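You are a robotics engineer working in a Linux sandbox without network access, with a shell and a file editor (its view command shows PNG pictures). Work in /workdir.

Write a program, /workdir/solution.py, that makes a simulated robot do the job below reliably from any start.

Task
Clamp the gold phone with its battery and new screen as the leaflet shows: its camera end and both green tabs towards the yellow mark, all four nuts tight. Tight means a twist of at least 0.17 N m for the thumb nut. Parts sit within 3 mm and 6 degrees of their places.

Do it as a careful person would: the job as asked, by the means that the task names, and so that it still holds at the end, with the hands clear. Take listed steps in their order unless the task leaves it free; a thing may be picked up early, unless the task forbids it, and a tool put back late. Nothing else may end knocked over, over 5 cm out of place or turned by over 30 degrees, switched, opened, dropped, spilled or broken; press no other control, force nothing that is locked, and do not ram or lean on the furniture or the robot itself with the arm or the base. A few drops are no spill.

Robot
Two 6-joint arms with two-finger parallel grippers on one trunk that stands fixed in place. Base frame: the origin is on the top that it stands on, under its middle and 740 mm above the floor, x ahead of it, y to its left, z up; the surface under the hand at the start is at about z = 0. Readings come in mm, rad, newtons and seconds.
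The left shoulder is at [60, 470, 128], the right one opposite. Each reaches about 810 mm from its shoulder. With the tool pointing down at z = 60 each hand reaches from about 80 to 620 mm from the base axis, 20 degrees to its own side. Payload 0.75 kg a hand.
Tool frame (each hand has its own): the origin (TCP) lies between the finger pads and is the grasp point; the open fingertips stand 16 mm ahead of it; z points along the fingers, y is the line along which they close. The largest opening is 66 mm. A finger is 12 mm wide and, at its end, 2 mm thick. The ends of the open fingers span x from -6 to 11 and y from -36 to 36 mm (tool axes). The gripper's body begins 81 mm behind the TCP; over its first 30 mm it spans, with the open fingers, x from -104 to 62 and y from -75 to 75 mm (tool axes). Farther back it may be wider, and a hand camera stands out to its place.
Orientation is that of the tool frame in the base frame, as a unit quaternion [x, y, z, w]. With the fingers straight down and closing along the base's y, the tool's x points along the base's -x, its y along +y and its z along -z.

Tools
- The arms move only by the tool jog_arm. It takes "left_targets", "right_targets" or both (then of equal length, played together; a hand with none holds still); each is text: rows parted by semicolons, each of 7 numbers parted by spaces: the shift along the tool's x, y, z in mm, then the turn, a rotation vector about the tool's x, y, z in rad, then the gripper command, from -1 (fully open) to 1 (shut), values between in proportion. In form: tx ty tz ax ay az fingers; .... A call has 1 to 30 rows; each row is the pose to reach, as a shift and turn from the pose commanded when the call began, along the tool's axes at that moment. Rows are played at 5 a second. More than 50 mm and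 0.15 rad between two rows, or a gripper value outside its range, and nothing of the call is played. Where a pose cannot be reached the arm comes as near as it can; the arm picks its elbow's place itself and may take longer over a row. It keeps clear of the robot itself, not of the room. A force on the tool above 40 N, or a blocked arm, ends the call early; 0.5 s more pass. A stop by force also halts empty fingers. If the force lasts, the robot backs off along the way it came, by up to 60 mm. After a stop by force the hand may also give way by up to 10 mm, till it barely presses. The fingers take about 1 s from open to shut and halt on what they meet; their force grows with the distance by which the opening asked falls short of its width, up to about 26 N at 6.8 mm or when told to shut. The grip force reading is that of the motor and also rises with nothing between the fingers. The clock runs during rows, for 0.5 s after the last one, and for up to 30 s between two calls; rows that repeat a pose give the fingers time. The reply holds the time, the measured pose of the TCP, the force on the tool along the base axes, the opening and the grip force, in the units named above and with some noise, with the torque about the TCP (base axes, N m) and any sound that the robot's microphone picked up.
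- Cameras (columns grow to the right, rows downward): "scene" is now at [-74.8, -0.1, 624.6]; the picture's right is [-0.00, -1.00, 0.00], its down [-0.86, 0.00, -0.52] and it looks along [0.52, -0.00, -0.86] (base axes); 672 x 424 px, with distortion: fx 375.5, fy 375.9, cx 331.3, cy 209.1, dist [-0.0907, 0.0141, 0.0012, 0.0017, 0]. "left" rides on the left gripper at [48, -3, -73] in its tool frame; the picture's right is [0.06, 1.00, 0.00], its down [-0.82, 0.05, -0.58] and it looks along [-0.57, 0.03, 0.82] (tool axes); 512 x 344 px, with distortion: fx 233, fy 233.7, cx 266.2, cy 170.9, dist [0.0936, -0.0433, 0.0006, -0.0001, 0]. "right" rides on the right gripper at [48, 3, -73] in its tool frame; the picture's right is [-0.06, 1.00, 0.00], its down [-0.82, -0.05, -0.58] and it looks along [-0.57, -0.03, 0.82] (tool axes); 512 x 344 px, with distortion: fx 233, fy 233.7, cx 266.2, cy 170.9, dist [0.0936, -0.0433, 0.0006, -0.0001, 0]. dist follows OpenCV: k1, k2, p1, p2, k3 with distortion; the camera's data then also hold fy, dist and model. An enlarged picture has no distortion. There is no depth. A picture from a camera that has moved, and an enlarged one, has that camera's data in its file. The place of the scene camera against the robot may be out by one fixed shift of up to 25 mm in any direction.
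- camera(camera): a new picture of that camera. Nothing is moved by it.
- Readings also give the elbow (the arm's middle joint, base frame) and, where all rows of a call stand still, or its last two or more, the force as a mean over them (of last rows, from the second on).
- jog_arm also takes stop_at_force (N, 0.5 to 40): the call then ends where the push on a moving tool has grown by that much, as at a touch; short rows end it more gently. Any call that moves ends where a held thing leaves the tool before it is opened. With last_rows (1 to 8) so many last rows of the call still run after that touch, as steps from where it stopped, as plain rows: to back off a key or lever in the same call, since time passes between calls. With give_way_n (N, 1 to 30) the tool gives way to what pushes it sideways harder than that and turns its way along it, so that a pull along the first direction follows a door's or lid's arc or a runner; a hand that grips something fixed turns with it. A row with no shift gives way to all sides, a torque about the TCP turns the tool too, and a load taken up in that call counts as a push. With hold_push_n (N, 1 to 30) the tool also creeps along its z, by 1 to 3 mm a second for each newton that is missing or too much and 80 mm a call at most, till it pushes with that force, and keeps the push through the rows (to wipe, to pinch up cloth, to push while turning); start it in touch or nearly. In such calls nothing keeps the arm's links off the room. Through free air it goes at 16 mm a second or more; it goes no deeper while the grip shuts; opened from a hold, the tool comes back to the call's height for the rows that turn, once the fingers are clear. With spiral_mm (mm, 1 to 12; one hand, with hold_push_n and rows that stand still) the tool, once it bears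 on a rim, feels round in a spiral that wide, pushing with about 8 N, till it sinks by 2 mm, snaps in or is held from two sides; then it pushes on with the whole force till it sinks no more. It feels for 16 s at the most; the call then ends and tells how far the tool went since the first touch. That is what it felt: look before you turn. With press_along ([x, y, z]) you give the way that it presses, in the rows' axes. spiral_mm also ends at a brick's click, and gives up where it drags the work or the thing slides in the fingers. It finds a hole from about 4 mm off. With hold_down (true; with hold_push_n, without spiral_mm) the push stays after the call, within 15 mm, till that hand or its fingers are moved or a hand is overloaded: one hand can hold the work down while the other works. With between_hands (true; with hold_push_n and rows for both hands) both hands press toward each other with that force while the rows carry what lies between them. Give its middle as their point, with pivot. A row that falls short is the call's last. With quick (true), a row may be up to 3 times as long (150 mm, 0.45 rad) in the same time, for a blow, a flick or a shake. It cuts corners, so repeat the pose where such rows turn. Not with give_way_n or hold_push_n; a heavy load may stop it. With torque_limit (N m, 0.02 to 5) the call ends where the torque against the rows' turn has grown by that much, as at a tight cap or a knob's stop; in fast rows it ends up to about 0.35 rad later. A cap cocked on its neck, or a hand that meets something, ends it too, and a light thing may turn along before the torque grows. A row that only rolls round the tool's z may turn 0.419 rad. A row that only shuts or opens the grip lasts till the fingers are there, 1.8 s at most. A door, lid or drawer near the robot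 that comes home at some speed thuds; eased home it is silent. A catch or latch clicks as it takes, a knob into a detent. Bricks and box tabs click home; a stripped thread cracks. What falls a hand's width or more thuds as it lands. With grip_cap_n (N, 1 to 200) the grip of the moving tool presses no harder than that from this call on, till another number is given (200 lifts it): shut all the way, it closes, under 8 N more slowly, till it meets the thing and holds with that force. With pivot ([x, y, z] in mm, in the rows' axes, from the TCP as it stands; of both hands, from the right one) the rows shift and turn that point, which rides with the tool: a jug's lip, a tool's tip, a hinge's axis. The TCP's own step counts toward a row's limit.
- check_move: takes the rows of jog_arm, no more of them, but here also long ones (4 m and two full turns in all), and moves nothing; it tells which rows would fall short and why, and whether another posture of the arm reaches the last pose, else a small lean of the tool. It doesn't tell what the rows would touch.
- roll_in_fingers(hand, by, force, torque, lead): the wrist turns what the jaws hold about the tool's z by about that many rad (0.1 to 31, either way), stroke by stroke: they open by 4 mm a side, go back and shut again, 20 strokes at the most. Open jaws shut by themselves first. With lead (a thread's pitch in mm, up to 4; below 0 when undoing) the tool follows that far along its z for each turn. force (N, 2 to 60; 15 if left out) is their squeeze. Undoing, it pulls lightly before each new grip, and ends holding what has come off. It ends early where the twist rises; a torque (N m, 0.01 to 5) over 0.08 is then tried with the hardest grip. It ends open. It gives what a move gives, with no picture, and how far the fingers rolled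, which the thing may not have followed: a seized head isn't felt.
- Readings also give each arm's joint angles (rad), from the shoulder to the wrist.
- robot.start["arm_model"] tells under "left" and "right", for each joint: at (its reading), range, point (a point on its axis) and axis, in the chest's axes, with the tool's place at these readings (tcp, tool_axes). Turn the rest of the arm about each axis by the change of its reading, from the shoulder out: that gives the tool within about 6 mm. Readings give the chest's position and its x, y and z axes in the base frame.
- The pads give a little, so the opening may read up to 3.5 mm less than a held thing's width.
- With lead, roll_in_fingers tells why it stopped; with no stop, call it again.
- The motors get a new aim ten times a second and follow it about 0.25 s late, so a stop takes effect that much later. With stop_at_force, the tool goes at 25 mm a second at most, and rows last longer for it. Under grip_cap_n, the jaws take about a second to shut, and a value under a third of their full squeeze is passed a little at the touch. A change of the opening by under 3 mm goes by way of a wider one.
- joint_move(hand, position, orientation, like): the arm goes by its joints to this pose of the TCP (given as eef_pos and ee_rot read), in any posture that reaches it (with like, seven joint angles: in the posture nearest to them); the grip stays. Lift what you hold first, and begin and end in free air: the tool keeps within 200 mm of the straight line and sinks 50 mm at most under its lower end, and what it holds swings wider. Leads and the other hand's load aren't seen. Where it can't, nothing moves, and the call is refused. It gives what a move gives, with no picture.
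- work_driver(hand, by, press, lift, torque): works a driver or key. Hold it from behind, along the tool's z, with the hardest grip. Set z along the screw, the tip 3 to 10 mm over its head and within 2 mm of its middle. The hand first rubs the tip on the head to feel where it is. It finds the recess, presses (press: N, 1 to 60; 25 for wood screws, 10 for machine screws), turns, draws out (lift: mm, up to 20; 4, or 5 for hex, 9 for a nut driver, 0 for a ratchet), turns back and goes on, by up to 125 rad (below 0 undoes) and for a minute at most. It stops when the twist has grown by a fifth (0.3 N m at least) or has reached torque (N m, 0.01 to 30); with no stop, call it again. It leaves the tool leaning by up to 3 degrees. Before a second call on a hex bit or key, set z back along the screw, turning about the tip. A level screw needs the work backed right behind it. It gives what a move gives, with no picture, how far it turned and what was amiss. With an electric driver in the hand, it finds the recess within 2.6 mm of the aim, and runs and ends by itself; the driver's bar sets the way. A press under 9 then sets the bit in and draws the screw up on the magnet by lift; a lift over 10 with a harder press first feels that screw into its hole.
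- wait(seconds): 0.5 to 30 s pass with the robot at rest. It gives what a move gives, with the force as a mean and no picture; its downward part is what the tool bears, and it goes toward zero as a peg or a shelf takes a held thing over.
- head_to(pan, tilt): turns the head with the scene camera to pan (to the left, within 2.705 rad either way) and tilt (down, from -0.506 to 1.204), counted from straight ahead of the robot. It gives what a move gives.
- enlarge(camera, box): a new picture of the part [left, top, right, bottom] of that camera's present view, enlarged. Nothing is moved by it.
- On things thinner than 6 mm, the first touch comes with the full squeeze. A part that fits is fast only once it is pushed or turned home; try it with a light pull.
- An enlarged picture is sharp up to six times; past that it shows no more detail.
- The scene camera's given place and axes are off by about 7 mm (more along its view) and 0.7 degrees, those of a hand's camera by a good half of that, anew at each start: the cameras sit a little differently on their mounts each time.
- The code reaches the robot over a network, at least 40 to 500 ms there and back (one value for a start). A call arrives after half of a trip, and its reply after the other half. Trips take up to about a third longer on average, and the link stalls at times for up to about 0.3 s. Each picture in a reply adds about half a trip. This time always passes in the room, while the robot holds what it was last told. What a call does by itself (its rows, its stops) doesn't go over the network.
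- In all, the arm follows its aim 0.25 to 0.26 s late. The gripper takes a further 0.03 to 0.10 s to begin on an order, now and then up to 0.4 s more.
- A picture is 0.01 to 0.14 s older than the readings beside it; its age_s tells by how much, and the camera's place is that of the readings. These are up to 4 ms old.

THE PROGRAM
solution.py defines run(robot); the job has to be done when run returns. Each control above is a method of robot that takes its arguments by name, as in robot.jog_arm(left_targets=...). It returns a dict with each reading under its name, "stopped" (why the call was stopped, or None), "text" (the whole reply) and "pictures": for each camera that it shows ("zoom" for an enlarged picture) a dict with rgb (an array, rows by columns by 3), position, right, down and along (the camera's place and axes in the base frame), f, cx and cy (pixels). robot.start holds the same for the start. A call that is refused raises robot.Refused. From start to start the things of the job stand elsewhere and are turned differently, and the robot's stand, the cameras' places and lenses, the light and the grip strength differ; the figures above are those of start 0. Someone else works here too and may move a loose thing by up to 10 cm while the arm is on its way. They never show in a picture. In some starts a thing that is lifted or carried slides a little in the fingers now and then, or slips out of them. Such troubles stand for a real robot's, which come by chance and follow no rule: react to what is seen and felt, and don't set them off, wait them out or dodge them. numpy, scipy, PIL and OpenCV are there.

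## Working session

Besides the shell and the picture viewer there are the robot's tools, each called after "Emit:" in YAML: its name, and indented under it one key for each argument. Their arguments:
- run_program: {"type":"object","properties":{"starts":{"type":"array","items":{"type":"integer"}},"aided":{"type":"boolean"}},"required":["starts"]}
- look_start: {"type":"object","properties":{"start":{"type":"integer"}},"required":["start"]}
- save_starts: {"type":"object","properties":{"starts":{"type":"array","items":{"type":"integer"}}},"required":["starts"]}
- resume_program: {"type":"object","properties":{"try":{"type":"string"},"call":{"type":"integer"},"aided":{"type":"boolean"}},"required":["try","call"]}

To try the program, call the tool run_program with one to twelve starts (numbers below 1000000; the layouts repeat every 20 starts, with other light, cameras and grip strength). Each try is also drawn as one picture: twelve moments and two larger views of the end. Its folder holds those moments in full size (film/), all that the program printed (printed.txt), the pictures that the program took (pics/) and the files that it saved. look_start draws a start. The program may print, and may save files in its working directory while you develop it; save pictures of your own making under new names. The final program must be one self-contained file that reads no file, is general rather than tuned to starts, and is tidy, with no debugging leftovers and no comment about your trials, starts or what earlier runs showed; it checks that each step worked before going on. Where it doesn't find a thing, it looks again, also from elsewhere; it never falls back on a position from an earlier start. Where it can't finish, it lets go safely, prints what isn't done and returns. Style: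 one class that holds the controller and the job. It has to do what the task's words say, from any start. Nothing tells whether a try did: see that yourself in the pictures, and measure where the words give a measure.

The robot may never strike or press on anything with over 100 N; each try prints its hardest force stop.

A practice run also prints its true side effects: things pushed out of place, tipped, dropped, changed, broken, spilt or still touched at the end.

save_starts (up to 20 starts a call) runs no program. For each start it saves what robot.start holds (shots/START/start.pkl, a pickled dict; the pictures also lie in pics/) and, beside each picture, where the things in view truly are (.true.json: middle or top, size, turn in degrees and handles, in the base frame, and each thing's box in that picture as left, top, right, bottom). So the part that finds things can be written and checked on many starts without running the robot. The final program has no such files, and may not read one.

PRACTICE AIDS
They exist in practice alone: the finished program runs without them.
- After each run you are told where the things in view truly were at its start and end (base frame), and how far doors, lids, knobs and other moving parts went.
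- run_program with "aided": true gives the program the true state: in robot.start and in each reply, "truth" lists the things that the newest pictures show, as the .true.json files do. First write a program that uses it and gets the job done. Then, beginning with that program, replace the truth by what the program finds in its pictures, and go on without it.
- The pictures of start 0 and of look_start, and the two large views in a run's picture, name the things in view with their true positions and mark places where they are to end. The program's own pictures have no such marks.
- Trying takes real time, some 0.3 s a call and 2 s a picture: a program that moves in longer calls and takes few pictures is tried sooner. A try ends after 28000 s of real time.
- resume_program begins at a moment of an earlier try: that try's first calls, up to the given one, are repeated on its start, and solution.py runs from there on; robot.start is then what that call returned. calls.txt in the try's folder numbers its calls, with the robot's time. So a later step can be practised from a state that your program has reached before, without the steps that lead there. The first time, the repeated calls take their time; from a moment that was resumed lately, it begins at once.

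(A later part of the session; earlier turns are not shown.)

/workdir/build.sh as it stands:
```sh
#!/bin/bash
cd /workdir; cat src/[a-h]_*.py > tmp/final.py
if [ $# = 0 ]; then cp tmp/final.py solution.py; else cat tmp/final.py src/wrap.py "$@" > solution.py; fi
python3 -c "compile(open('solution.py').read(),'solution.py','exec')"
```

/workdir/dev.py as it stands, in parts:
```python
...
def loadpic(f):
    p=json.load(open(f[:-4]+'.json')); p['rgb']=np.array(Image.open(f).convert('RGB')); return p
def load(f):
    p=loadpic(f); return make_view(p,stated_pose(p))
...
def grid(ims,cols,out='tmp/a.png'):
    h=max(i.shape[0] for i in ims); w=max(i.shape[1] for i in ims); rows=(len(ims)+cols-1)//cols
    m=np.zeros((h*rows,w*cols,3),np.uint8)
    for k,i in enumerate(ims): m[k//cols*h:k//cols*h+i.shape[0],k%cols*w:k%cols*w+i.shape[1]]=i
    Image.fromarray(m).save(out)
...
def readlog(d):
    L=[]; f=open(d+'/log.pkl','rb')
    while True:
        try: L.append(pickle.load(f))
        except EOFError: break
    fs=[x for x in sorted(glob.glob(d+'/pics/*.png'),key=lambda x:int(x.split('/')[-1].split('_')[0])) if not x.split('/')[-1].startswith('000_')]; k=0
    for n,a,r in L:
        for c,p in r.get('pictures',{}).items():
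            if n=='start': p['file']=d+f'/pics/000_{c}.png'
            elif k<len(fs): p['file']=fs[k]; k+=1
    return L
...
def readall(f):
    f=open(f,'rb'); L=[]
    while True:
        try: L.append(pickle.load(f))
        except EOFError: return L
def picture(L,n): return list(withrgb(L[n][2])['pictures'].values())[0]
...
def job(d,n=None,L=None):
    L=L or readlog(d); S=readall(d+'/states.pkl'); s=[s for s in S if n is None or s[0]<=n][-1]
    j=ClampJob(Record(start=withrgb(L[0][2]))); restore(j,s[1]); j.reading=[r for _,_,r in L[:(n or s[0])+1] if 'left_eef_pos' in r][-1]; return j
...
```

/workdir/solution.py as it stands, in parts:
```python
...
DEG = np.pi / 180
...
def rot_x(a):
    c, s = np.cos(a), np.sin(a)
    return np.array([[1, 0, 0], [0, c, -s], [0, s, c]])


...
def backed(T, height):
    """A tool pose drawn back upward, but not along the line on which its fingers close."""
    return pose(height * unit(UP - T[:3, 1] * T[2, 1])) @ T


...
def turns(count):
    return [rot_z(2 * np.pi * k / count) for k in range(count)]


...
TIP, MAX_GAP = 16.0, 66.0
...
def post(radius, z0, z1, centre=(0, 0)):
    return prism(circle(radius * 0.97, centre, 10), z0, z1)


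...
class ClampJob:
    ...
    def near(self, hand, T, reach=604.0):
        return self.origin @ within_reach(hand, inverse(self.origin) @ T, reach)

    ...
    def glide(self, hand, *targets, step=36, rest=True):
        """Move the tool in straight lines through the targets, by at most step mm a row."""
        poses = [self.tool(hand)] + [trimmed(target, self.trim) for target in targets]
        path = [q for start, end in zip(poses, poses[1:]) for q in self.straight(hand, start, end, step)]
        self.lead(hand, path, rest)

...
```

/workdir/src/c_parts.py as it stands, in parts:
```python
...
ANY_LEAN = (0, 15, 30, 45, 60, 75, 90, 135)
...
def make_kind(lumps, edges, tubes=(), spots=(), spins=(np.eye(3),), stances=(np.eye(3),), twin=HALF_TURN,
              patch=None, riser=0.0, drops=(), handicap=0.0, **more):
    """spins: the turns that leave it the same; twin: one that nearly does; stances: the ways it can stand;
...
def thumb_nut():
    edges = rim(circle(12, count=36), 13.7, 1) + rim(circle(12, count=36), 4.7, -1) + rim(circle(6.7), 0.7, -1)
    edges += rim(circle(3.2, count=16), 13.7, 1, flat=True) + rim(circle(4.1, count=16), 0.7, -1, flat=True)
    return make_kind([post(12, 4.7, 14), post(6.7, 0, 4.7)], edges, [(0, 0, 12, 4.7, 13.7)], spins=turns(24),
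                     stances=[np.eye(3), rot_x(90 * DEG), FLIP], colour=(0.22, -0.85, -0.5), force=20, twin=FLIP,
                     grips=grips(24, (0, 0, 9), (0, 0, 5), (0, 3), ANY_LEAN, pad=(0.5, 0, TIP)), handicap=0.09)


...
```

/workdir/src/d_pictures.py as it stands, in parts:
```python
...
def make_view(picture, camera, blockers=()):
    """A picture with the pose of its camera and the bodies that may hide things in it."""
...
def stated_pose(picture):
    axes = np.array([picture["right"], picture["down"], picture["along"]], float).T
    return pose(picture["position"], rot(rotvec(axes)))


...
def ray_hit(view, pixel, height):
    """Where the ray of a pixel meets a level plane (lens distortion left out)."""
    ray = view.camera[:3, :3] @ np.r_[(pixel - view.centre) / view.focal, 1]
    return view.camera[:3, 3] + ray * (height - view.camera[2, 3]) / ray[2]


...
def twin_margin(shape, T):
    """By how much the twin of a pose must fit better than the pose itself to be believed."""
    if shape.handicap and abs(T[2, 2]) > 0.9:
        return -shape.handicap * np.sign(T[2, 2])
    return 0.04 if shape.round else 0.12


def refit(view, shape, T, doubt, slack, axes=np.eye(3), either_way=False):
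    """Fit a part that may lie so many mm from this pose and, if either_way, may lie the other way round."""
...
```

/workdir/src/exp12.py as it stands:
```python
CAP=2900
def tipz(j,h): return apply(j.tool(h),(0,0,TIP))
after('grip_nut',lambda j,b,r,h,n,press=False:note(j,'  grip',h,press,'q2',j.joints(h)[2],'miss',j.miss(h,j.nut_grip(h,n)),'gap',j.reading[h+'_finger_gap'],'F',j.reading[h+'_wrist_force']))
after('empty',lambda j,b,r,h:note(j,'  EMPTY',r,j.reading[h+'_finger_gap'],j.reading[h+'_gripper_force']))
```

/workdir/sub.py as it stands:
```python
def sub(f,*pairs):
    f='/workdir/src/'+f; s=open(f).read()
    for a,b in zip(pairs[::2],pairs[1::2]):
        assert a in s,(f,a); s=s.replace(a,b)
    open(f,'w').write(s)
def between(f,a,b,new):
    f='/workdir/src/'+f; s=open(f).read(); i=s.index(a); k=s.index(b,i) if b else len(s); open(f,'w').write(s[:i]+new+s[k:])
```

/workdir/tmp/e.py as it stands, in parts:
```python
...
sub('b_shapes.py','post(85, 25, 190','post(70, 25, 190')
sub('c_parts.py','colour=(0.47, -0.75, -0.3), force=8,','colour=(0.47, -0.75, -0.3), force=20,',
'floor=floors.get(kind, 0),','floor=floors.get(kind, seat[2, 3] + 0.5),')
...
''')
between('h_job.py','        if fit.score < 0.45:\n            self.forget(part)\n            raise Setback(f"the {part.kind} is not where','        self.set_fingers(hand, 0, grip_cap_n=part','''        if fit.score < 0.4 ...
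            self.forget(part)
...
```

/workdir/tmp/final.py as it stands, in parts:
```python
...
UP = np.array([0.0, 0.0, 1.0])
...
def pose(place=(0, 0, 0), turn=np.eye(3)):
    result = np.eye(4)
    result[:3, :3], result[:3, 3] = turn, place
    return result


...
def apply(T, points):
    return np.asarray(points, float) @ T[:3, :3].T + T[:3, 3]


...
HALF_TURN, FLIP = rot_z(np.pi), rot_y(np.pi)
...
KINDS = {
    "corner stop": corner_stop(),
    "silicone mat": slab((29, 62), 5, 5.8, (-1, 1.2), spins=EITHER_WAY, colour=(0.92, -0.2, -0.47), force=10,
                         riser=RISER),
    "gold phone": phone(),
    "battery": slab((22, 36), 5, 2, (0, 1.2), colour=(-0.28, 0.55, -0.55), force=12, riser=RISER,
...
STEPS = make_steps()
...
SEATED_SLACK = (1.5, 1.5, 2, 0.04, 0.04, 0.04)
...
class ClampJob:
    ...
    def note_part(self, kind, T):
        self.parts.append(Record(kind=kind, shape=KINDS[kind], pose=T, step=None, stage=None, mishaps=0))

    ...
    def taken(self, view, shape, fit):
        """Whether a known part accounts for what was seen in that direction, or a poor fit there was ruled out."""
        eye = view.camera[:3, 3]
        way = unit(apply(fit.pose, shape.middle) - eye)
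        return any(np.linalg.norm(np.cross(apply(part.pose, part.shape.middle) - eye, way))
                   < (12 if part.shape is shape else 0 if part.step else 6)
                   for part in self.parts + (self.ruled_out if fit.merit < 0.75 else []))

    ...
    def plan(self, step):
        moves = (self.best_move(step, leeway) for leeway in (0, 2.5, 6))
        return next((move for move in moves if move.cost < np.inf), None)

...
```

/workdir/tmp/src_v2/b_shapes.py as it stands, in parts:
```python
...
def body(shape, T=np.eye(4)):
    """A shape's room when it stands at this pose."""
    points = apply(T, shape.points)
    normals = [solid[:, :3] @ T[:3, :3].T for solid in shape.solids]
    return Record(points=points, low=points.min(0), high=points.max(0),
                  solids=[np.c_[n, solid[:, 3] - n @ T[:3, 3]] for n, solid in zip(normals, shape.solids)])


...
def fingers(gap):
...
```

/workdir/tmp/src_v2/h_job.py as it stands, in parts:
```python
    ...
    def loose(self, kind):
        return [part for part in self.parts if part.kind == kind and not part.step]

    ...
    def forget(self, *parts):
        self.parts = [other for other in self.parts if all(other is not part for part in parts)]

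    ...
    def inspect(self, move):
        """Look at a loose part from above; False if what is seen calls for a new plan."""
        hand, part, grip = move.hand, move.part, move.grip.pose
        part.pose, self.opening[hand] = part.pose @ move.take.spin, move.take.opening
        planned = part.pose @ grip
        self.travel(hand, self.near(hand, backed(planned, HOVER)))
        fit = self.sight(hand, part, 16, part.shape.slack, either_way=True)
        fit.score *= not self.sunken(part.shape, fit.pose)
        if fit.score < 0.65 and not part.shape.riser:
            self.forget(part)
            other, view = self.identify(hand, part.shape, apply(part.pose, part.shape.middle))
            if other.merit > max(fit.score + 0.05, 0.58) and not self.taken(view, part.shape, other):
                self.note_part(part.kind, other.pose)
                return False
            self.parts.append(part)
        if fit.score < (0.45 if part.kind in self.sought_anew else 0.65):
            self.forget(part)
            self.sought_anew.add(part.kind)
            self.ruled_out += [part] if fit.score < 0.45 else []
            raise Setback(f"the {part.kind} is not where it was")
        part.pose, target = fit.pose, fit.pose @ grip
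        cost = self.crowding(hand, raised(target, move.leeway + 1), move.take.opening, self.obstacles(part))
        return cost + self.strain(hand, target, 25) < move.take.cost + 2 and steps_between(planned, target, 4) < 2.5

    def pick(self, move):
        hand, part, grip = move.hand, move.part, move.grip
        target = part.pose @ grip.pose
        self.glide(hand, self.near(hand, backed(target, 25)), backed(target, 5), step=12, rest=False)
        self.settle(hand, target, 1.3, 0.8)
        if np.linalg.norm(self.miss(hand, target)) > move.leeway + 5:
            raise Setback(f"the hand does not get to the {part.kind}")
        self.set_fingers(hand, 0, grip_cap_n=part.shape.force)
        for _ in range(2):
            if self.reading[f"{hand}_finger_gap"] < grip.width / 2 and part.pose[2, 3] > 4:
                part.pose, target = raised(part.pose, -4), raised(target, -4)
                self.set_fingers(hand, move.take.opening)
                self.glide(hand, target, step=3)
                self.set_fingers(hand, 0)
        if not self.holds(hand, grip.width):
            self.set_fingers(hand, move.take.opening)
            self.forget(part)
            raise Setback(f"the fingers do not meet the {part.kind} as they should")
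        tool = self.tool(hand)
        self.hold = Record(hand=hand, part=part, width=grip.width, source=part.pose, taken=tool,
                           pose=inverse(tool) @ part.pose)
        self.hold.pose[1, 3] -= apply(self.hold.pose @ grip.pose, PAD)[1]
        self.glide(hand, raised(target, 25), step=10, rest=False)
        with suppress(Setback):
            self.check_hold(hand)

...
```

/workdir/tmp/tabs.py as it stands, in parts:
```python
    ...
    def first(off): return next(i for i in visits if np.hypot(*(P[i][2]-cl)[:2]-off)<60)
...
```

View /workdir/tmp/a.png

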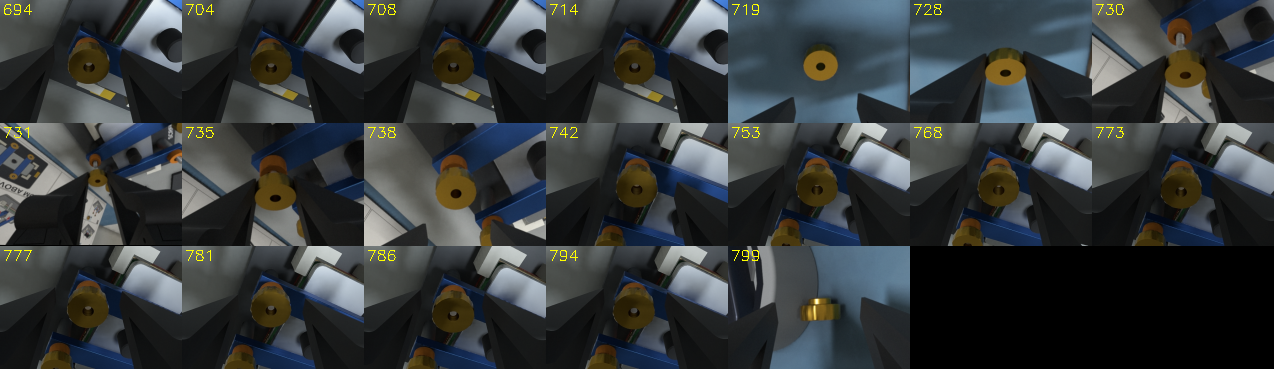

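```bash
cd /workdir && cat > tmp/u4.py <<'E'
from dev import *
from multiprocessing import Pool
sh=KINDS['thumb nut']; R=pickle.load(open('tmp/u3.pkl','rb')); R.sort(key=lambda r:r['up']-r['down'])
R=R[:70]+R[70::6]
def one(r):
    L=readlog(r['d']); v=make_view(picture(L,r['n']),r['cam'],[body(fingers(round(r['gap'])),r['tool'])]); true=r['down']-r['up']>-0.1
    slack=SEATED_SLACK if r['z']>40 else sh.slack; T=r['Td'] if true else r['Tu']; rng=np.random.default_rng(r['n'])
    got=[]
    for T0 in (T,pose(apply(T,sh.middle),T[:3,:3]@FLIP)@pose(-sh.middle)):
        f=refit(v,sh,pose(rng.uniform(-1,1,3)*((3,3,1) if r['z']<40 else 1))@T0,16 if r['z']<40 else 6,slack,either_way=True); got.append((f.pose[2,2]<0)==true)
    return true,got,r['d'],r['n']
out=Pool(2).map(one,R)
for t in (True,False):
    g=np.array([o[1] for o in out if o[0]==t]); print('collar up' if t else 'upright',len(g),'right from right prior / wrong prior',g.sum(0))
print([o for o in out if not all(o[1])][:12])
d='runs/035_start148/pics/'
for n,z in ((756,7),(758,7),(760,7),(761,7),(778,85),(782,85),(844,85),(847,85)):
    v=load(d+f'{n}_zoom.png'); rgb=v.rgb; m=(rgb[...,0]>1.25*rgb[...,1])&(rgb[...,1]>2*rgb[...,2])&(rgb[...,1]>0.55*rgb[...,0])
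    if n==756: m=rgb[...,0]>1.5*rgb[...,2]
    k,lab,st,ce=cv2.connectedComponentsWithStats(m.astype(np.uint8)); c=ce[1+st[1:,4].argmax()]
    T=refit(v,sh,pose(ray_hit(v,c,z))@pose(-sh.middle),6,(8,8,6,0.08,0.08,0.1)).pose
    slack=sh.slack if z<40 else SEATED_SLACK
    f=refit(v,sh,T,16 if z<40 else 6,slack,either_way=True); g=refit(v,sh,f.pose,16 if z<40 else 6,slack,either_way=True); print(n,f.pose[2,2].round(2),round(f.score,2),g.pose[2,2].round(2),round(g.score,2))
E
timeout 400 python3 -m tmp.u4; python3 -m tmp.v1 runs/035_start151 799 900 6; sed -n '795,830p' runs/035_start151/calls.txt | awk '{printf "%s:%s(%s) ", $1,$4,$2}'; grep -n -A8 "^TRUNK" src/b_shapes.py
```

```text
collar up 6 right from right prior / wrong prior [6 6]
upright 138 right from right prior / wrong prior [138 138]
[]
756 -1.0 0.82 -1.0 0.82
758 1.0 0.7 1.0 0.69
760 1.0 0.67 1.0 0.67
761 1.0 0.67 1.0 0.68
778 -1.0 0.63 -1.0 0.63
782 -1.0 0.74 -1.0 0.73
844 -1.0 0.76 -1.0 0.75
847 -1.0 0.75 -1.0 0.75
795:jog_arm(2066.8) 796:jog_arm(2068.9) 797:jog_arm(2071.0) 798:jog_arm(2073.4) 799:jog_arm(2076.5) 800:jog_arm(2079.8) 801:jog_arm(2083.1) 802:jog_arm(2089.9) 803:joint_move(2091.3) 804:enlarge(2091.6) 805:camera(2093.4) 806:jog_arm(2118.2) 807:enlarge(2118.6) 808:jog_arm(2121.3) 809:jog_arm(2123.5) 810:jog_arm(2125.6) 811:jog_arm(2128.3) 812:jog_arm(2131.6) 813:jog_arm(2134.9) 814:jog_arm(2138.2) 815:jog_arm(2144.8) 816:joint_move(2146.2) 817:enlarge(2146.6) 818:camera(2148.4) 819:jog_arm(2174.1) 820:enlarge(2174.4) 821:jog_arm(2177.2) 822:jog_arm(2179.3) 823:jog_arm(2181.4) 824:jog_arm(2183.9) 825:jog_arm(2187.2) 826:jog_arm(2190.5) 827:jog_arm(2193.7) 828:jog_arm(2200.5) 829:joint_move(2201.9) 830:enlarge(2202.3) 163:TRUNK = [make_shape([post(62, 0, 20), np.vstack([post(45, 20, 60), post(25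, 330, 340, (-50, 0))])], step=20)] + [
164-    make_shape([post(115, 0, 25, SHOULDER[hand][:2]), post(70, 25, 190, SHOULDER[hand][:2])], step=20)
165-    for hand in HANDS]
166-
167-
168-def walls_round(table):
169-    """Bodies that stand for whatever is beside and behind these points of the table."""
170-    (front, right, _), (back, left, _) = table.min(0) - 25, table.max(0) + 25
171-    spans = (((front, back), (right - 300, right), (0, 290)), ((front, back), (left, left + 300), (0, 290)),
```

View /workdir/tmp/a.png

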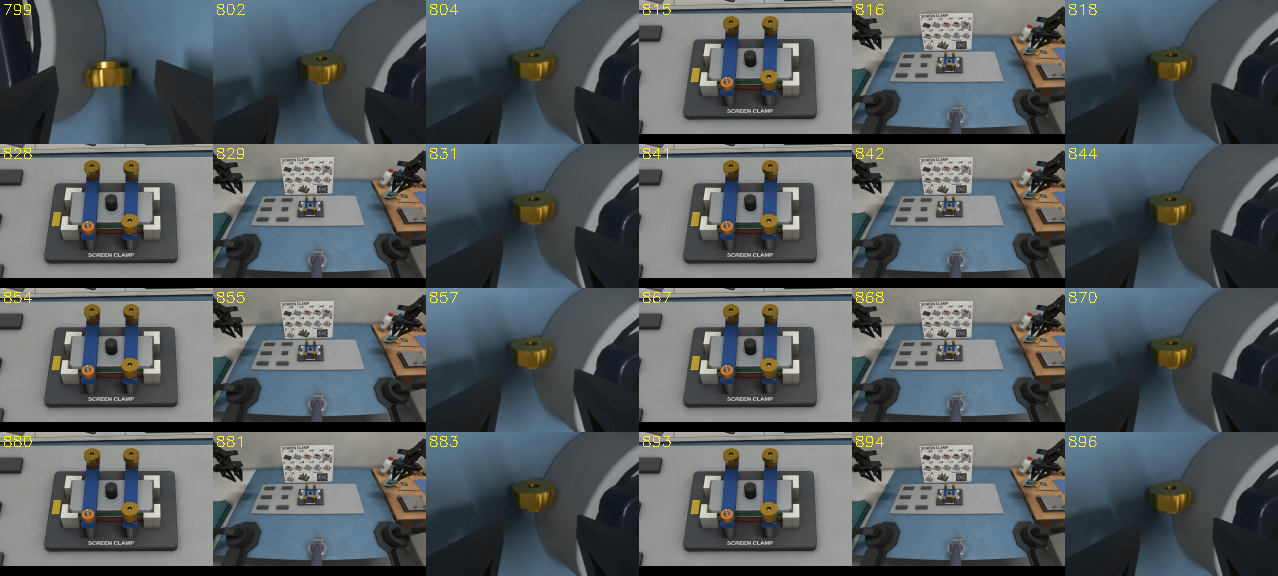

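```bash
cd /workdir && cat > tmp/u5.py <<'E'
from dev import *
from multiprocessing import Pool
sh=KINDS['thumb nut']; R=pickle.load(open('tmp/u3.pkl','rb')); R.sort(key=lambda r:r['up']-r['down'])
D=[]
for r in R[:24]+[r for r in R[24:] if r['z']<40][::12]:
    L=readlog(r['d']); v=make_view(picture(L,r['n']),r['cam'],[body(fingers(round(r['gap'])),r['tool'])]); true=r['down']-r['up']>-0.1
    m=apply(r['Td'] if true else r['Tu'],sh.middle); D.append((v,m,true,r['z']>40))
d='runs/035_start148/pics/'
for n,z in ((758,7),(760,7),(761,7),(778,85),(782,85),(844,85),(847,85)):
    v=load(d+f'{n}_zoom.png'); rgb=v.rgb; m=(rgb[...,0]>1.25*rgb[...,1])&(rgb[...,1]>2*rgb[...,2])&(rgb[...,1]>0.55*rgb[...,0])
    k,lab,st,ce=cv2.connectedComponentsWithStats(m.astype(np.uint8)); c=ce[1+st[1:,4].argmax()]
    T=refit(v,sh,pose(ray_hit(v,c,z),FLIP)@pose(-sh.middle),6,(8,8,6,0.08,0.08,0.1)).pose; D.append((v,apply(T,sh.middle),True,z>40))
flange=pose((0,0,9.2),FLIP)@pose((0,0,-9.2))
def one(k):
    v,m,true,seat=D[k]; rng=np.random.default_rng(k); slack=SEATED_SLACK if seat else sh.slack; out=[]
    for dz in (0,-2,1.5,0):
        wrong=dz!=0 or len(out)==0
        turn=FLIP if true!=wrong else np.eye(3)
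        T=pose(m+rng.uniform(-1,1,3)*((1,1,0) if seat else (3,3,0))+UP*dz,turn)@pose(-sh.middle)
        f=refit(v,sh,T,6 if seat else 16,slack); row=[]
        for tw in (sh.twin,flange):
            g=refit(v,sh,f.pose@tw,4,slack); s=np.sign(f.pose[2,2]); h=g if g.merit>f.merit+twin_margin(sh,f.pose) else f
            row+=[(g.merit-f.merit)*s,(apply(h.pose,sh.middle)-m)[2]]
        out.append(row)
    return true,np.array(out)
out=Pool(2).map(one,range(len(D)))
for t in (True,False):
    a=np.vstack([o[1] for o in out if o[0]==t]); print('collar up' if t else 'upright',len(a))
    for c,name in ((0,'middle'),(2,'flange')): print('  ',name,'wrong',int(((a[:,c]>-0.09)!=t).sum()),'diff pct',np.percentile(a[:,c],[0,5,25,50,75,95,100]),'dz',np.percentile(a[:,c+1],[0,5,50,95,100]))
for o in out[-7:]: print(o[1][:,0],o[1][:,2])
E
timeout 400 python3 -m tmp.u5
```

```text
(no output)
```

```bash
cd /workdir && pkill -f tmp.u5; sed -i 's/^out=Pool(2).map(one,range(len(D)))/print(len(D),flush=True); out=[one(k) for k in range(len(D))]/; s/R\[:24\]+\[r for r in R\[24:\] if r\[.z.\]<40\]\[::12\]/R[:16]+[r for r in R[24:] if r["z"]<40][::24]/' tmp/u5.py && timeout 150 python3 -m tmp.u5
```

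```text
34
collar up 52
   middle wrong 3 diff pct [-0.16 -0.09  0.    0.04  0.09  0.15  0.23] dz [-4.62 -3.61 -0.23  0.53  1.53]
   flange wrong 0 diff pct [-0.07 -0.02  0.02  0.06  0.08  0.13  0.24] dz [-2.03 -1.08  0.04  1.48  2.26]
upright 84
   middle wrong 0 diff pct [-0.62 -0.48 -0.28 -0.25 -0.19 -0.16 -0.14] dz [-2.18 -0.34  0.26  0.69  1.06]
   flange wrong 0 diff pct [-0.59 -0.51 -0.28 -0.25 -0.2  -0.17 -0.15] dz [-1.7  -1.19 -0.08  0.2   0.3 ]
[-0.16 -0.07 -0.12 -0.03] [-0.07  0.01 -0.   -0.02]
[ 0.23 -0.05  0.01  0.  ] [ 0.24  0.03  0.06 -0.04]
[-0.01 -0.15 -0.04  0.02] [ 0.06  0.03  0.05 -0.01]
[-0.    0.    0.02 -0.02] [ 0.04  0.05  0.06 -0.02]
[0.1  0.03 0.09 0.07] [0.11 0.02 0.05 0.07]
[0.14 0.11 0.12 0.13] [0.13 0.11 0.13 0.12]
[0.01 0.01 0.02 0.08] [0.06 0.01 0.04 0.03]
```

```bash
cd /workdir && python3 - <<'E'
from sub import sub
sub('c_parts.py', """    return make_kind([post(12, 4.7, 14), post(6.7, 0, 4.7)], edges, [(0, 0, 12, 4.7, 13.7)], spins=turns(24),
                     stances=[np.eye(3), rot_x(90 * DEG), FLIP], colour=(0.22, -0.85, -0.5), force=20, twin=FLIP,
                     grips=grips(24, (0, 0, 9), (0, 0, 5), (0, 3), ANY_LEAN, pad=(0.5, 0, TIP)), handicap=0.09)
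""", """    shape = make_kind([post(12, 4.7, 14), post(6.7, 0, 4.7)], edges, [(0, 0, 12, 4.7, 13.7)], spins=turns(24),
                      stances=[np.eye(3), rot_x(90 * DEG), FLIP], colour=(0.22, -0.85, -0.5), force=20, handicap=0.09,
                      grips=grips(24, (0, 0, 9), (0, 0, 5), (0, 3), ANY_LEAN, pad=(0.5, 0, TIP)))
    shape.twin = pose((0, 0, 4.7 + 13.7), FLIP)  # turned over with its wide rim kept in place
    return shape
""")
sub('h_job.py', """        target = part.pose @ grip.pose
        self.glide(hand, self.near(hand, backed(target, 25)), backed(target, 5), step=12, rest=False)
""", """        target = part.pose @ grip.pose
        self.aim = hand, target
        self.glide(hand, self.near(hand, backed(target, 25)), backed(target, 5), step=12, rest=False)
""")
E
./build.sh; awk 'length>120' solution.py | wc -l; grep -n "twin\|self.aim" solution.py | cut -c1-150; timeout 120 python3 -m tmp.u4
```

```text
0
367:def make_kind(lumps, edges, tubes=(), spots=(), spins=(np.eye(3),), stances=(np.eye(3),), twin=HALF_TURN,
369:    """spins: the turns that leave it the same; twin: one that nearly does; stances: the ways it can stand;
374:    shape.twin, *shape.spins = (pose(shape.middle, turn) @ pose(-shape.middle) for turn in (twin, *spins))
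399:                     colour=(0, 0, 0.35), force=20, twin=rot(unit(np.array([1, 1, 0])) * np.pi))
457:    shape.twin = pose((0, 0, 4.7 + 13.7), FLIP)  # turned over with its wide rim kept in place
714:def twin_margin(shape, T):
715:    """By how much the twin of a pose must fit better than the pose itself to be believed."""
733:        twin = refit(view, shape, fit.pose @ shape.twin, 4, slack, axes)
734:        return twin if twin.merit > fit.merit + twin_margin(shape, fit.pose) else fit
847:        self.scene = self.table = self.hold = self.aim = None
1015:        path, self.trim, self.aim = self.route(hand, target, margin), np.zeros(3), (hand, target)
1564:        self.aim = hand, target
1852:                self.aim = None
1860:                self.failed_poses += [self.aim] if self.aim else []
collar up 6 right from right prior / wrong prior [6 6]
upright 138 right from right prior / wrong prior [138 138]
[]
756 -1.0 0.81 -1.0 0.83
758 -1.0 0.62 -1.0 0.64
760 -1.0 0.69 -1.0 0.7
761 -1.0 0.67 -1.0 0.68
778 -1.0 0.68 -1.0 0.7
782 -1.0 0.75 -1.0 0.74
844 -1.0 0.75 -1.0 0.75
847 -1.0 0.74 -1.0 0.76
```

```bash
cd /workdir && (timeout 100 python3 -m tmp.mock runs/021_start17 1 2>&1 | tail -3 | cut -c1-200); (timeout 60 python3 -m tmp.t8 2>&1 | tail -4 | cut -c1-160); head -30 tmp/mock.py; cat tmp/ends.py
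```

```text
    R=Mock(); C=g['ClampJob']; j=C(g['Logged'](R)); g['restore'](j,s[1]); j.reading=R.r
                                   ~^^^^^^^^^^
KeyError: 'Logged'
2 True 2 True runs/027_start63 20 [0.73 0.77 0.   0.   0.   0.13] (array([-393., -904.,    0.]), array([ 377., -604.,  290.])) 1.6665630340576172 [True, True, T
2 True 2 True 12.448282718658447 26.86259433665949 right [ 0.01 -0.01 -1.  ] [[  -0.87 -178.43]
 [   0.5    70.27]
 [   0.     12.5 ]]
# kinematic stand-in to exercise the control code offline: python3 -m tmp.mock RUNDIR [noise]
import os,sys
os.chdir('/workdir'); import dev, numpy as np, pickle
src=open('/workdir/solution.py').read(); d='/workdir/'+sys.argv[1]; noise=float(sys.argv[2]) if len(sys.argv)>2 else 0
L=dev.readlog(d); S=dev.readall(d+'/states.pkl'); s=S[0]
os.makedirs('tmp/smoke_start0',exist_ok=True); os.chdir('tmp/smoke_start0')
g={}; exec(compile(src,'solution.py','exec'),g); G=type('G',(),{k:staticmethod(v) if callable(v) else v for k,v in g.items() if not k.startswith('__')})
rng=np.random.default_rng(0)
class Mock:
    class Refused(Exception): pass
    def __init__(m):
        m.start=dev.withrgb(L[0][2]); m.r=dict([r for _,_,r in L[:s[0]+1] if 'left_eef_pos' in r][-1]); m.cmd={h:G.forward(h,s[1]['command'][h]) for h in G.HANDS}; m.width=0; m.turn=0
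    def put(m,h,T):
        m.cmd[h]=T; q=G.solve_joints(h,T); q=q+G.sag_and_play(q)[0]+rng.normal(0,1e-3*noise,6); T=G.forward(h,q)
        m.r=dict(m.r); m.r[h+'_eef_pos']=T[:3,3].tolist(); m.r[h+'_ee_rot']=G.Rotation.from_matrix(T[:3,:3]).as_quat().tolist(); m.r[h+'_joint angles']=np.insert(q,2,0).tolist(); m.r['stopped']=None; m.r['time_s']+=1.5; m.r['pictures']={}
    def joint_move(m,hand,position,orientation,like): m.put(hand,G.pose(position,G.Rotation.from_quat(orientation).as_matrix())); return m.r
    def jog_arm(m,**k):
        for h in G.HANDS:
            if h+'_targets' in k:
                rows=np.array([[float(x) for x in r.split()] for r in k[h+'_targets'].split(';')]); assert len(rows)<=30 and np.isfinite(rows).all()
                m.put(h,m.cmd[h]@G.twist(rows[-1,:6])); m.r[h+'_finger_gap']=max((1-rows[-1,6])*33,m.width-1); m.r[h+'_torque']=np.array([0,0,rng.uniform(0.2,0.45)])
                if 'torque_limit' in k and rng.random()<.4: m.r['stopped']='twist'
        return m.r
R=Mock(); C=g['ClampJob']; j=C(g['Logged'](R)); g['restore'](j,s[1]); j.reading=R.r
def sight(j,cam,part,doubt,slack,**k):
    T=part.pose
    if part.step and part.step.lead_in: T=j.clamp@part.step.seat
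    return G.Record(pose=G.pose(rng.normal(0,0.5*noise,3))@T,score=0.9,merit=0.9,count=99)
C.sight=sight; C.sight_clamp=lambda j,h:None; C.get_ready=lambda j:None; C.survey=lambda j:j.park_both()
_p=C.pick; C.pick=lambda j,m:(setattr(R,'width',m.grip.width),_p(j,m))
import glob,cv2,sys,numpy as np
ims=[]
for d in sorted(glob.glob(f'runs/{int(sys.argv[1]):03d}_*')):
    im=cv2.imread(sorted(glob.glob(d+'/film/*.png'))[-1]); h,w=im.shape[:2]
    f=im.astype(int); m=((f[...,0]-f[...,2]>55)&(f[...,1]<f[...,0]-35)); m[:int(h*.3)]=0; m[int(h*.7):]=0; m[:,:int(w*.3)]=0; m[:,int(w*.7):]=0
    y,x=[int(np.median(a)) for a in np.nonzero(m)]
    c=cv2.resize(im[y-45:y+51,x-64:x+64],(320,240),interpolation=cv2.INTER_CUBIC); cv2.putText(c,d[-3:],(4,20),0,.7,(0,255,255),2); ims.append(c)
ims+=[ims[0]*0]*(-len(ims)%4)
cv2.imwrite('tmp/a.png',np.vstack([np.hstack(ims[k:k+4]) for k in range(0,len(ims),4)]))
```

```bash
cd /workdir && python3 - <<'E'
from sub import sub
sub('h_job.py', """            if other.merit > max(fit.score + 0.05, 0.58) and not self.taken(view, part.shape, other):
""", """            margin = 0.05 + part.shape.handicap * (fit.pose[2, 2] < -0.9)
            if other.merit > max(fit.score + margin, 0.58) and not self.taken(view, part.shape, other):
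""")
E
cat > tmp/u6.py <<'E'
from dev import *
sh=KINDS['thumb nut']; d='runs/034_start132'; L=readlog(d); S=readall(d+'/states.pkl')
n=[s[0] for s in S if sum(p['step'] is not None for p in s[1]['parts'])==19 and not s[1]['hold']][-1]
for pic in (758,760,761):
    j=job(d,n,L); part=j.loose('thumb nut')[0]; p=loadpic(f'runs/035_start148/pics/{pic}_zoom.png'); v=make_view(p,j.origin@stated_pose(p))
    place=apply(j.origin,(128.8,-115.4,0) if pic==758 else (127.2,-118.7,0))*(1,1,0); j.look=lambda *a,**k:v; j.travel=lambda *a,**k:None
    j.forget(part); j.note_part('thumb nut',pose(place)); log=[]
    for k in range(4):
        m=j.plan(STEPS[19]); log.append(f"plan up={m.part.pose[2,2]:.1f} {'seat' if m.goal is None else 'stage->%.1f'%m.rest[2,2]}")
        try:
            ok=j.inspect(m); log.append(f"inspect {bool(ok)}")
            if ok or j.loose('thumb nut')[0].pose[2,2]<0 and k and m.goal is not None: break
        except Setback as e: log.append(str(e)); j.note_part('thumb nut',pose(place))
    print(pic,log,flush=True)
E
timeout 120 python3 -m tmp.u6
```

```text
758 ['plan up=1.0 seat', 'inspect False', 'plan up=-1.0 stage->0.0', 'inspect True']
760 ['plan up=1.0 seat', 'inspect False', 'plan up=-1.0 stage->0.0', 'inspect True']
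761 ['plan up=1.0 seat', 'the thumb nut is not where it was', 'plan up=1.0 seat', 'inspect False', 'plan up=-1.0 stage->0.0', 'inspect True']
```

```bash
cd /workdir && ./build.sh src/exp12.py && (timeout 100 python3 -m tmp.mock runs/021_start17 1 2>&1 | tail -2 | cut -c1-200); ./build.sh; timeout 60 python3 tmp/tabs.py 35 | tail -14 | cut -c1-160; cp tmp/a.png tmp/b.png; timeout 30 python3 tmp/ends.py 35
```

```text
The phone is clamped and all four nuts are tight.
362 654.8
Traceback (most recent call last):
  File "/workdir/tmp/tabs.py", line 15, in <module>
    c,im,_=P[first(off)-1]; a=np.degrees(np.arctan2(c['down'][1],c['right'][1])); h,w=im.shape[:2]
             ~~~~~^^^^^
  File "/workdir/tmp/tabs.py", line 13, in first
    def first(off): return next(i for i in visits if np.hypot(*(P[i][2]-cl)[:2]-off)<60)
                           ~~~~^^^^^^^^^^^^^^^^^^^^^^^^^^^^^^^^^^^^^^^^^^^^^^^^^^^^^^^^^
StopIteration
```

View /workdir/tmp/a.png

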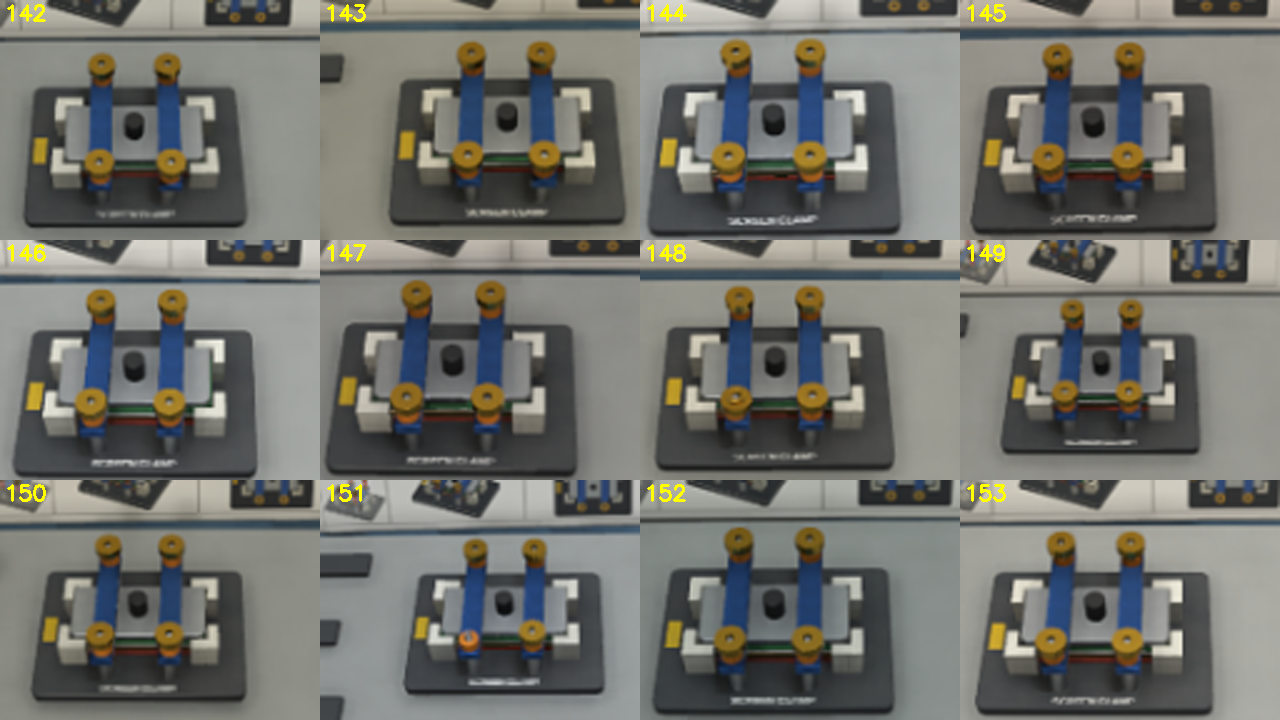

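View /workdir/tmp/b.png

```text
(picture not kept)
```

```bash
cd /workdir && cat tmp/tabs.py
```

```text
import glob,cv2,sys,json,numpy as np
ims=[]
for d in sorted(glob.glob(f'runs/{int(sys.argv[1]):03d}_*')):
    P=[]
    for p in sorted(glob.glob(d+'/pics/*.json'),key=lambda p:int(p.split('/')[-1].split('_')[0])):
        c=json.load(open(p))
        if 'position' not in c or c['position'][2]>330 or int(p.split('/')[-1].split('_')[0])<100: continue
        im=cv2.imread(p[:-4]+'png'); h,w=im.shape[:2]
        ray=np.array(c['along'])+np.array(c['right'])*(w/2-c['cx'])/c['f']+np.array(c['down'])*(h/2-c['cy'])/c['f']
        P.append((c,im,np.array(c['position'])+ray*(25-c['position'][2])/ray[2]))
    mid=P[-1][2]; cl=np.mean([x[2] for x in P[-4:]],0)
    visits=[i for i in range(1,len(P)) if P[i][2][1]-cl[1]>140 and P[i-1][2][1]-cl[1]<=140]
    def first(off): return next(i for i in visits if np.hypot(*(P[i][2]-cl)[:2]-off)<60)
    for off in ((95,205),(0,360)):
        c,im,_=P[first(off)-1]; a=np.degrees(np.arctan2(c['down'][1],c['right'][1])); h,w=im.shape[:2]
        M=cv2.getRotationMatrix2D((w/2,h/2),a+180,215/h*.8); M[:,2]+=(107-w/2,100-h/2)
        o=cv2.warpAffine(im,M,(214,200)); cv2.putText(o,d[-3:],(4,16),0,.55,(0,255,255),2); ims.append(o)
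ims+=[ims[0]*0]*(-len(ims)%6)
cv2.imwrite('tmp/a.png',np.vstack([np.hstack(ims[k:k+6]) for k in range(0,len(ims),6)]))
```

```bash
cd /workdir && python3 - <<'E'
s=open('tmp/tabs.py').read()
s=s.replace("cl=np.mean([x[2] for x in P[-4:]],0)","cl=np.mean([x[2] for x in P[-4:]],0)\n    if d[-3:] in ('148','151'): continue")
s=s.replace("        c,im,_=P[first(off)-1];","        try: first(off)\n        except StopIteration: print('no picture',d,off); continue\n        c,im,_=P[first(off)-1];")
open('tmp/tabs2.py','w').write(s)
E
timeout 60 python3 tmp/tabs2.py 35; cmp solution.py tmp/final.py && cp solution.py tmp/final_v3.py; diff tmp/final_v2.py solution.py | cut -c1-140; awk 'length>120' solution.py | wc -l; grep -n "open(\|pickle\|truth\|print(" solution.py | cut -c1-140; python3 -c "import solution; print(callable(solution.run))"
```

```text
368c368
<               patch=None, riser=0.0, drops=(), **more):
---
>               patch=None, riser=0.0, drops=(), handicap=0.0, **more):
372,373c372,373
<     it falls into from there."""
<     shape = make_shape(lumps, edges, tubes, spots, stances=stances, riser=riser, drops=drops, **more)
---
>     it falls into from there; handicap: by how much it fits worse upside down, where its edges are fainter."""
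>     shape = make_shape(lumps, edges, tubes, spots, stances=stances, riser=riser, drops=drops, handicap=handicap, **more)
454,456c454,458
<     return make_kind([post(12, 4.7, 14), post(6.7, 0, 4.7)], edges, [(0, 0, 12, 4.7, 13.7)], spins=turns(24),
<                      stances=[np.eye(3), rot_x(90 * DEG), FLIP], colour=(0.22, -0.85, -0.5), force=20, twin=FLIP,
<                      grips=grips(24, (0, 0, 9), (0, 0, 5), (0, 3), ANY_LEAN, pad=(0.5, 0, TIP)))
---
>     shape = make_kind([post(12, 4.7, 14), post(6.7, 0, 4.7)], edges, [(0, 0, 12, 4.7, 13.7)], spins=turns(24),
>                       stances=[np.eye(3), rot_x(90 * DEG), FLIP], colour=(0.22, -0.85, -0.5), force=20, handicap=0.09,
>                       grips=grips(24, (0, 0, 9), (0, 0, 5), (0, 3), ANY_LEAN, pad=(0.5, 0, TIP)))
>     shape.twin = pose((0, 0, 4.7 + 13.7), FLIP)  # turned over with its wide rim kept in place
>     return shape
711a714,720
> def twin_margin(shape, T):
>     """By how much the twin of a pose must fit better than the pose itself to be believed."""
>     if shape.handicap and abs(T[2, 2]) > 0.9:
>         return -shape.handicap * np.sign(T[2, 2])
>     return 0.04 if shape.round else 0.12
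> 
> 
725c734
<         return twin if twin.merit > fit.merit + (0.04 if shape.round else 0.12) else fit
---
>         return twin if twin.merit > fit.merit + twin_margin(shape, fit.pose) else fit
1539c1548,1549
<             if other.merit > max(fit.score + 0.05, 0.58) and not self.taken(view, part.shape, other):
---
>             margin = 0.05 + part.shape.handicap * (fit.pose[2, 2] < -0.9)
>             if other.merit > max(fit.score + margin, 0.58) and not self.taken(view, part.shape, other):
1554a1565
>         self.aim = hand, target
0
1860:                print(f"Trying again: {setback}.")
1874:            print(f"Giving up: {type(trouble).__name__}: {trouble}.")
1880:        print(f"Not done: {', '.join(left)}." if left else "The phone is clamped and all four nuts are tight.")
True
```

View /workdir/tmp/a.png

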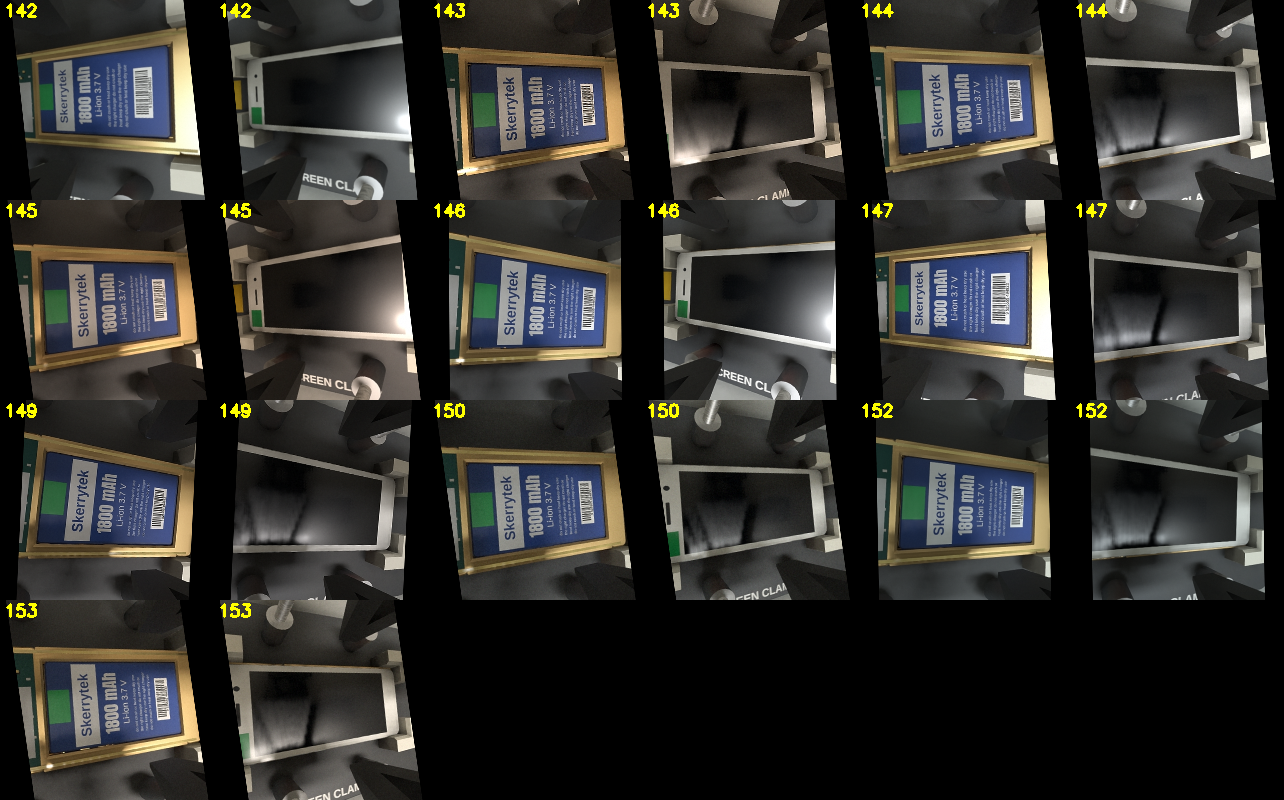

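```bash
cd /workdir && python3 - <<'E'
from dev import *
def pics(d): return sorted(glob.glob(d+'/pics/*.png'),key=lambda x:int(x.split('/')[-1].split('_')[0]))
def num(f): return int(f.split('/')[-1].split('_')[0])
def tile(f,tag):
    im=np.array(Image.open(f).convert('RGB')); im=cv2.resize(im,(256,170),interpolation=cv2.INTER_AREA); cv2.putText(im,f'{tag} {num(f)}',(2,14),0,.5,(255,255,0),1); return im
ims=[tile(f,148) for f in pics('runs/035_start148') if num(f)<757][-10:]
P=pics('runs/035_start151'); sc=[f for f in P if 'scene' in f and num(f)<800]; print([num(f) for f in sc])
for f in sc[-5:]:
    im=np.array(Image.open(f).convert('RGB'))[170:424,150:532]; im=cv2.resize(im,(256,170),interpolation=cv2.INTER_AREA); cv2.putText(im,f'151 {num(f)}',(2,14),0,.5,(255,255,0),1); ims.append(im)
k=P.index(sc[-1]); ims+=[tile(f,151) for f in P[k-5:k+5]]
grid(ims,5)
E
```

```text
[0, 5, 56, 302, 632]
```

View /workdir/tmp/a.png

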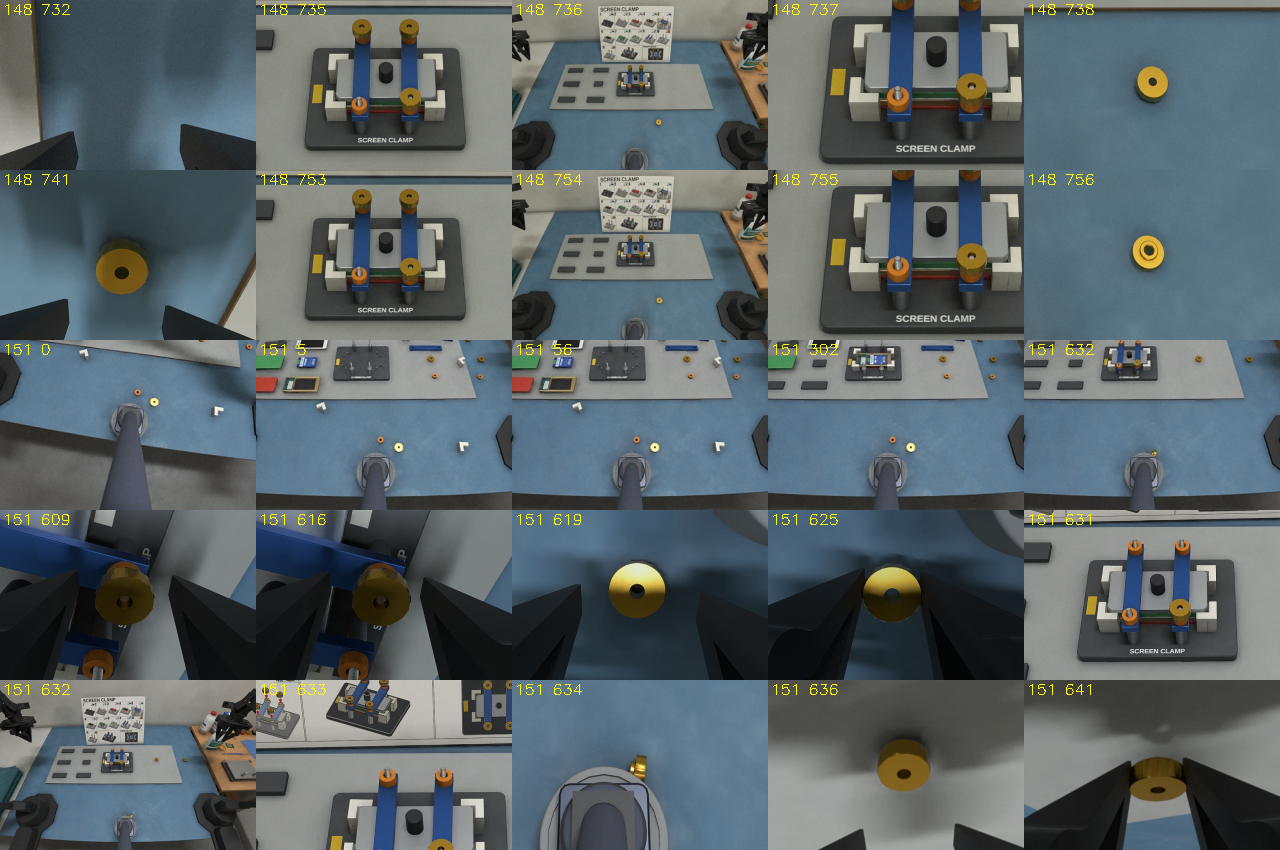

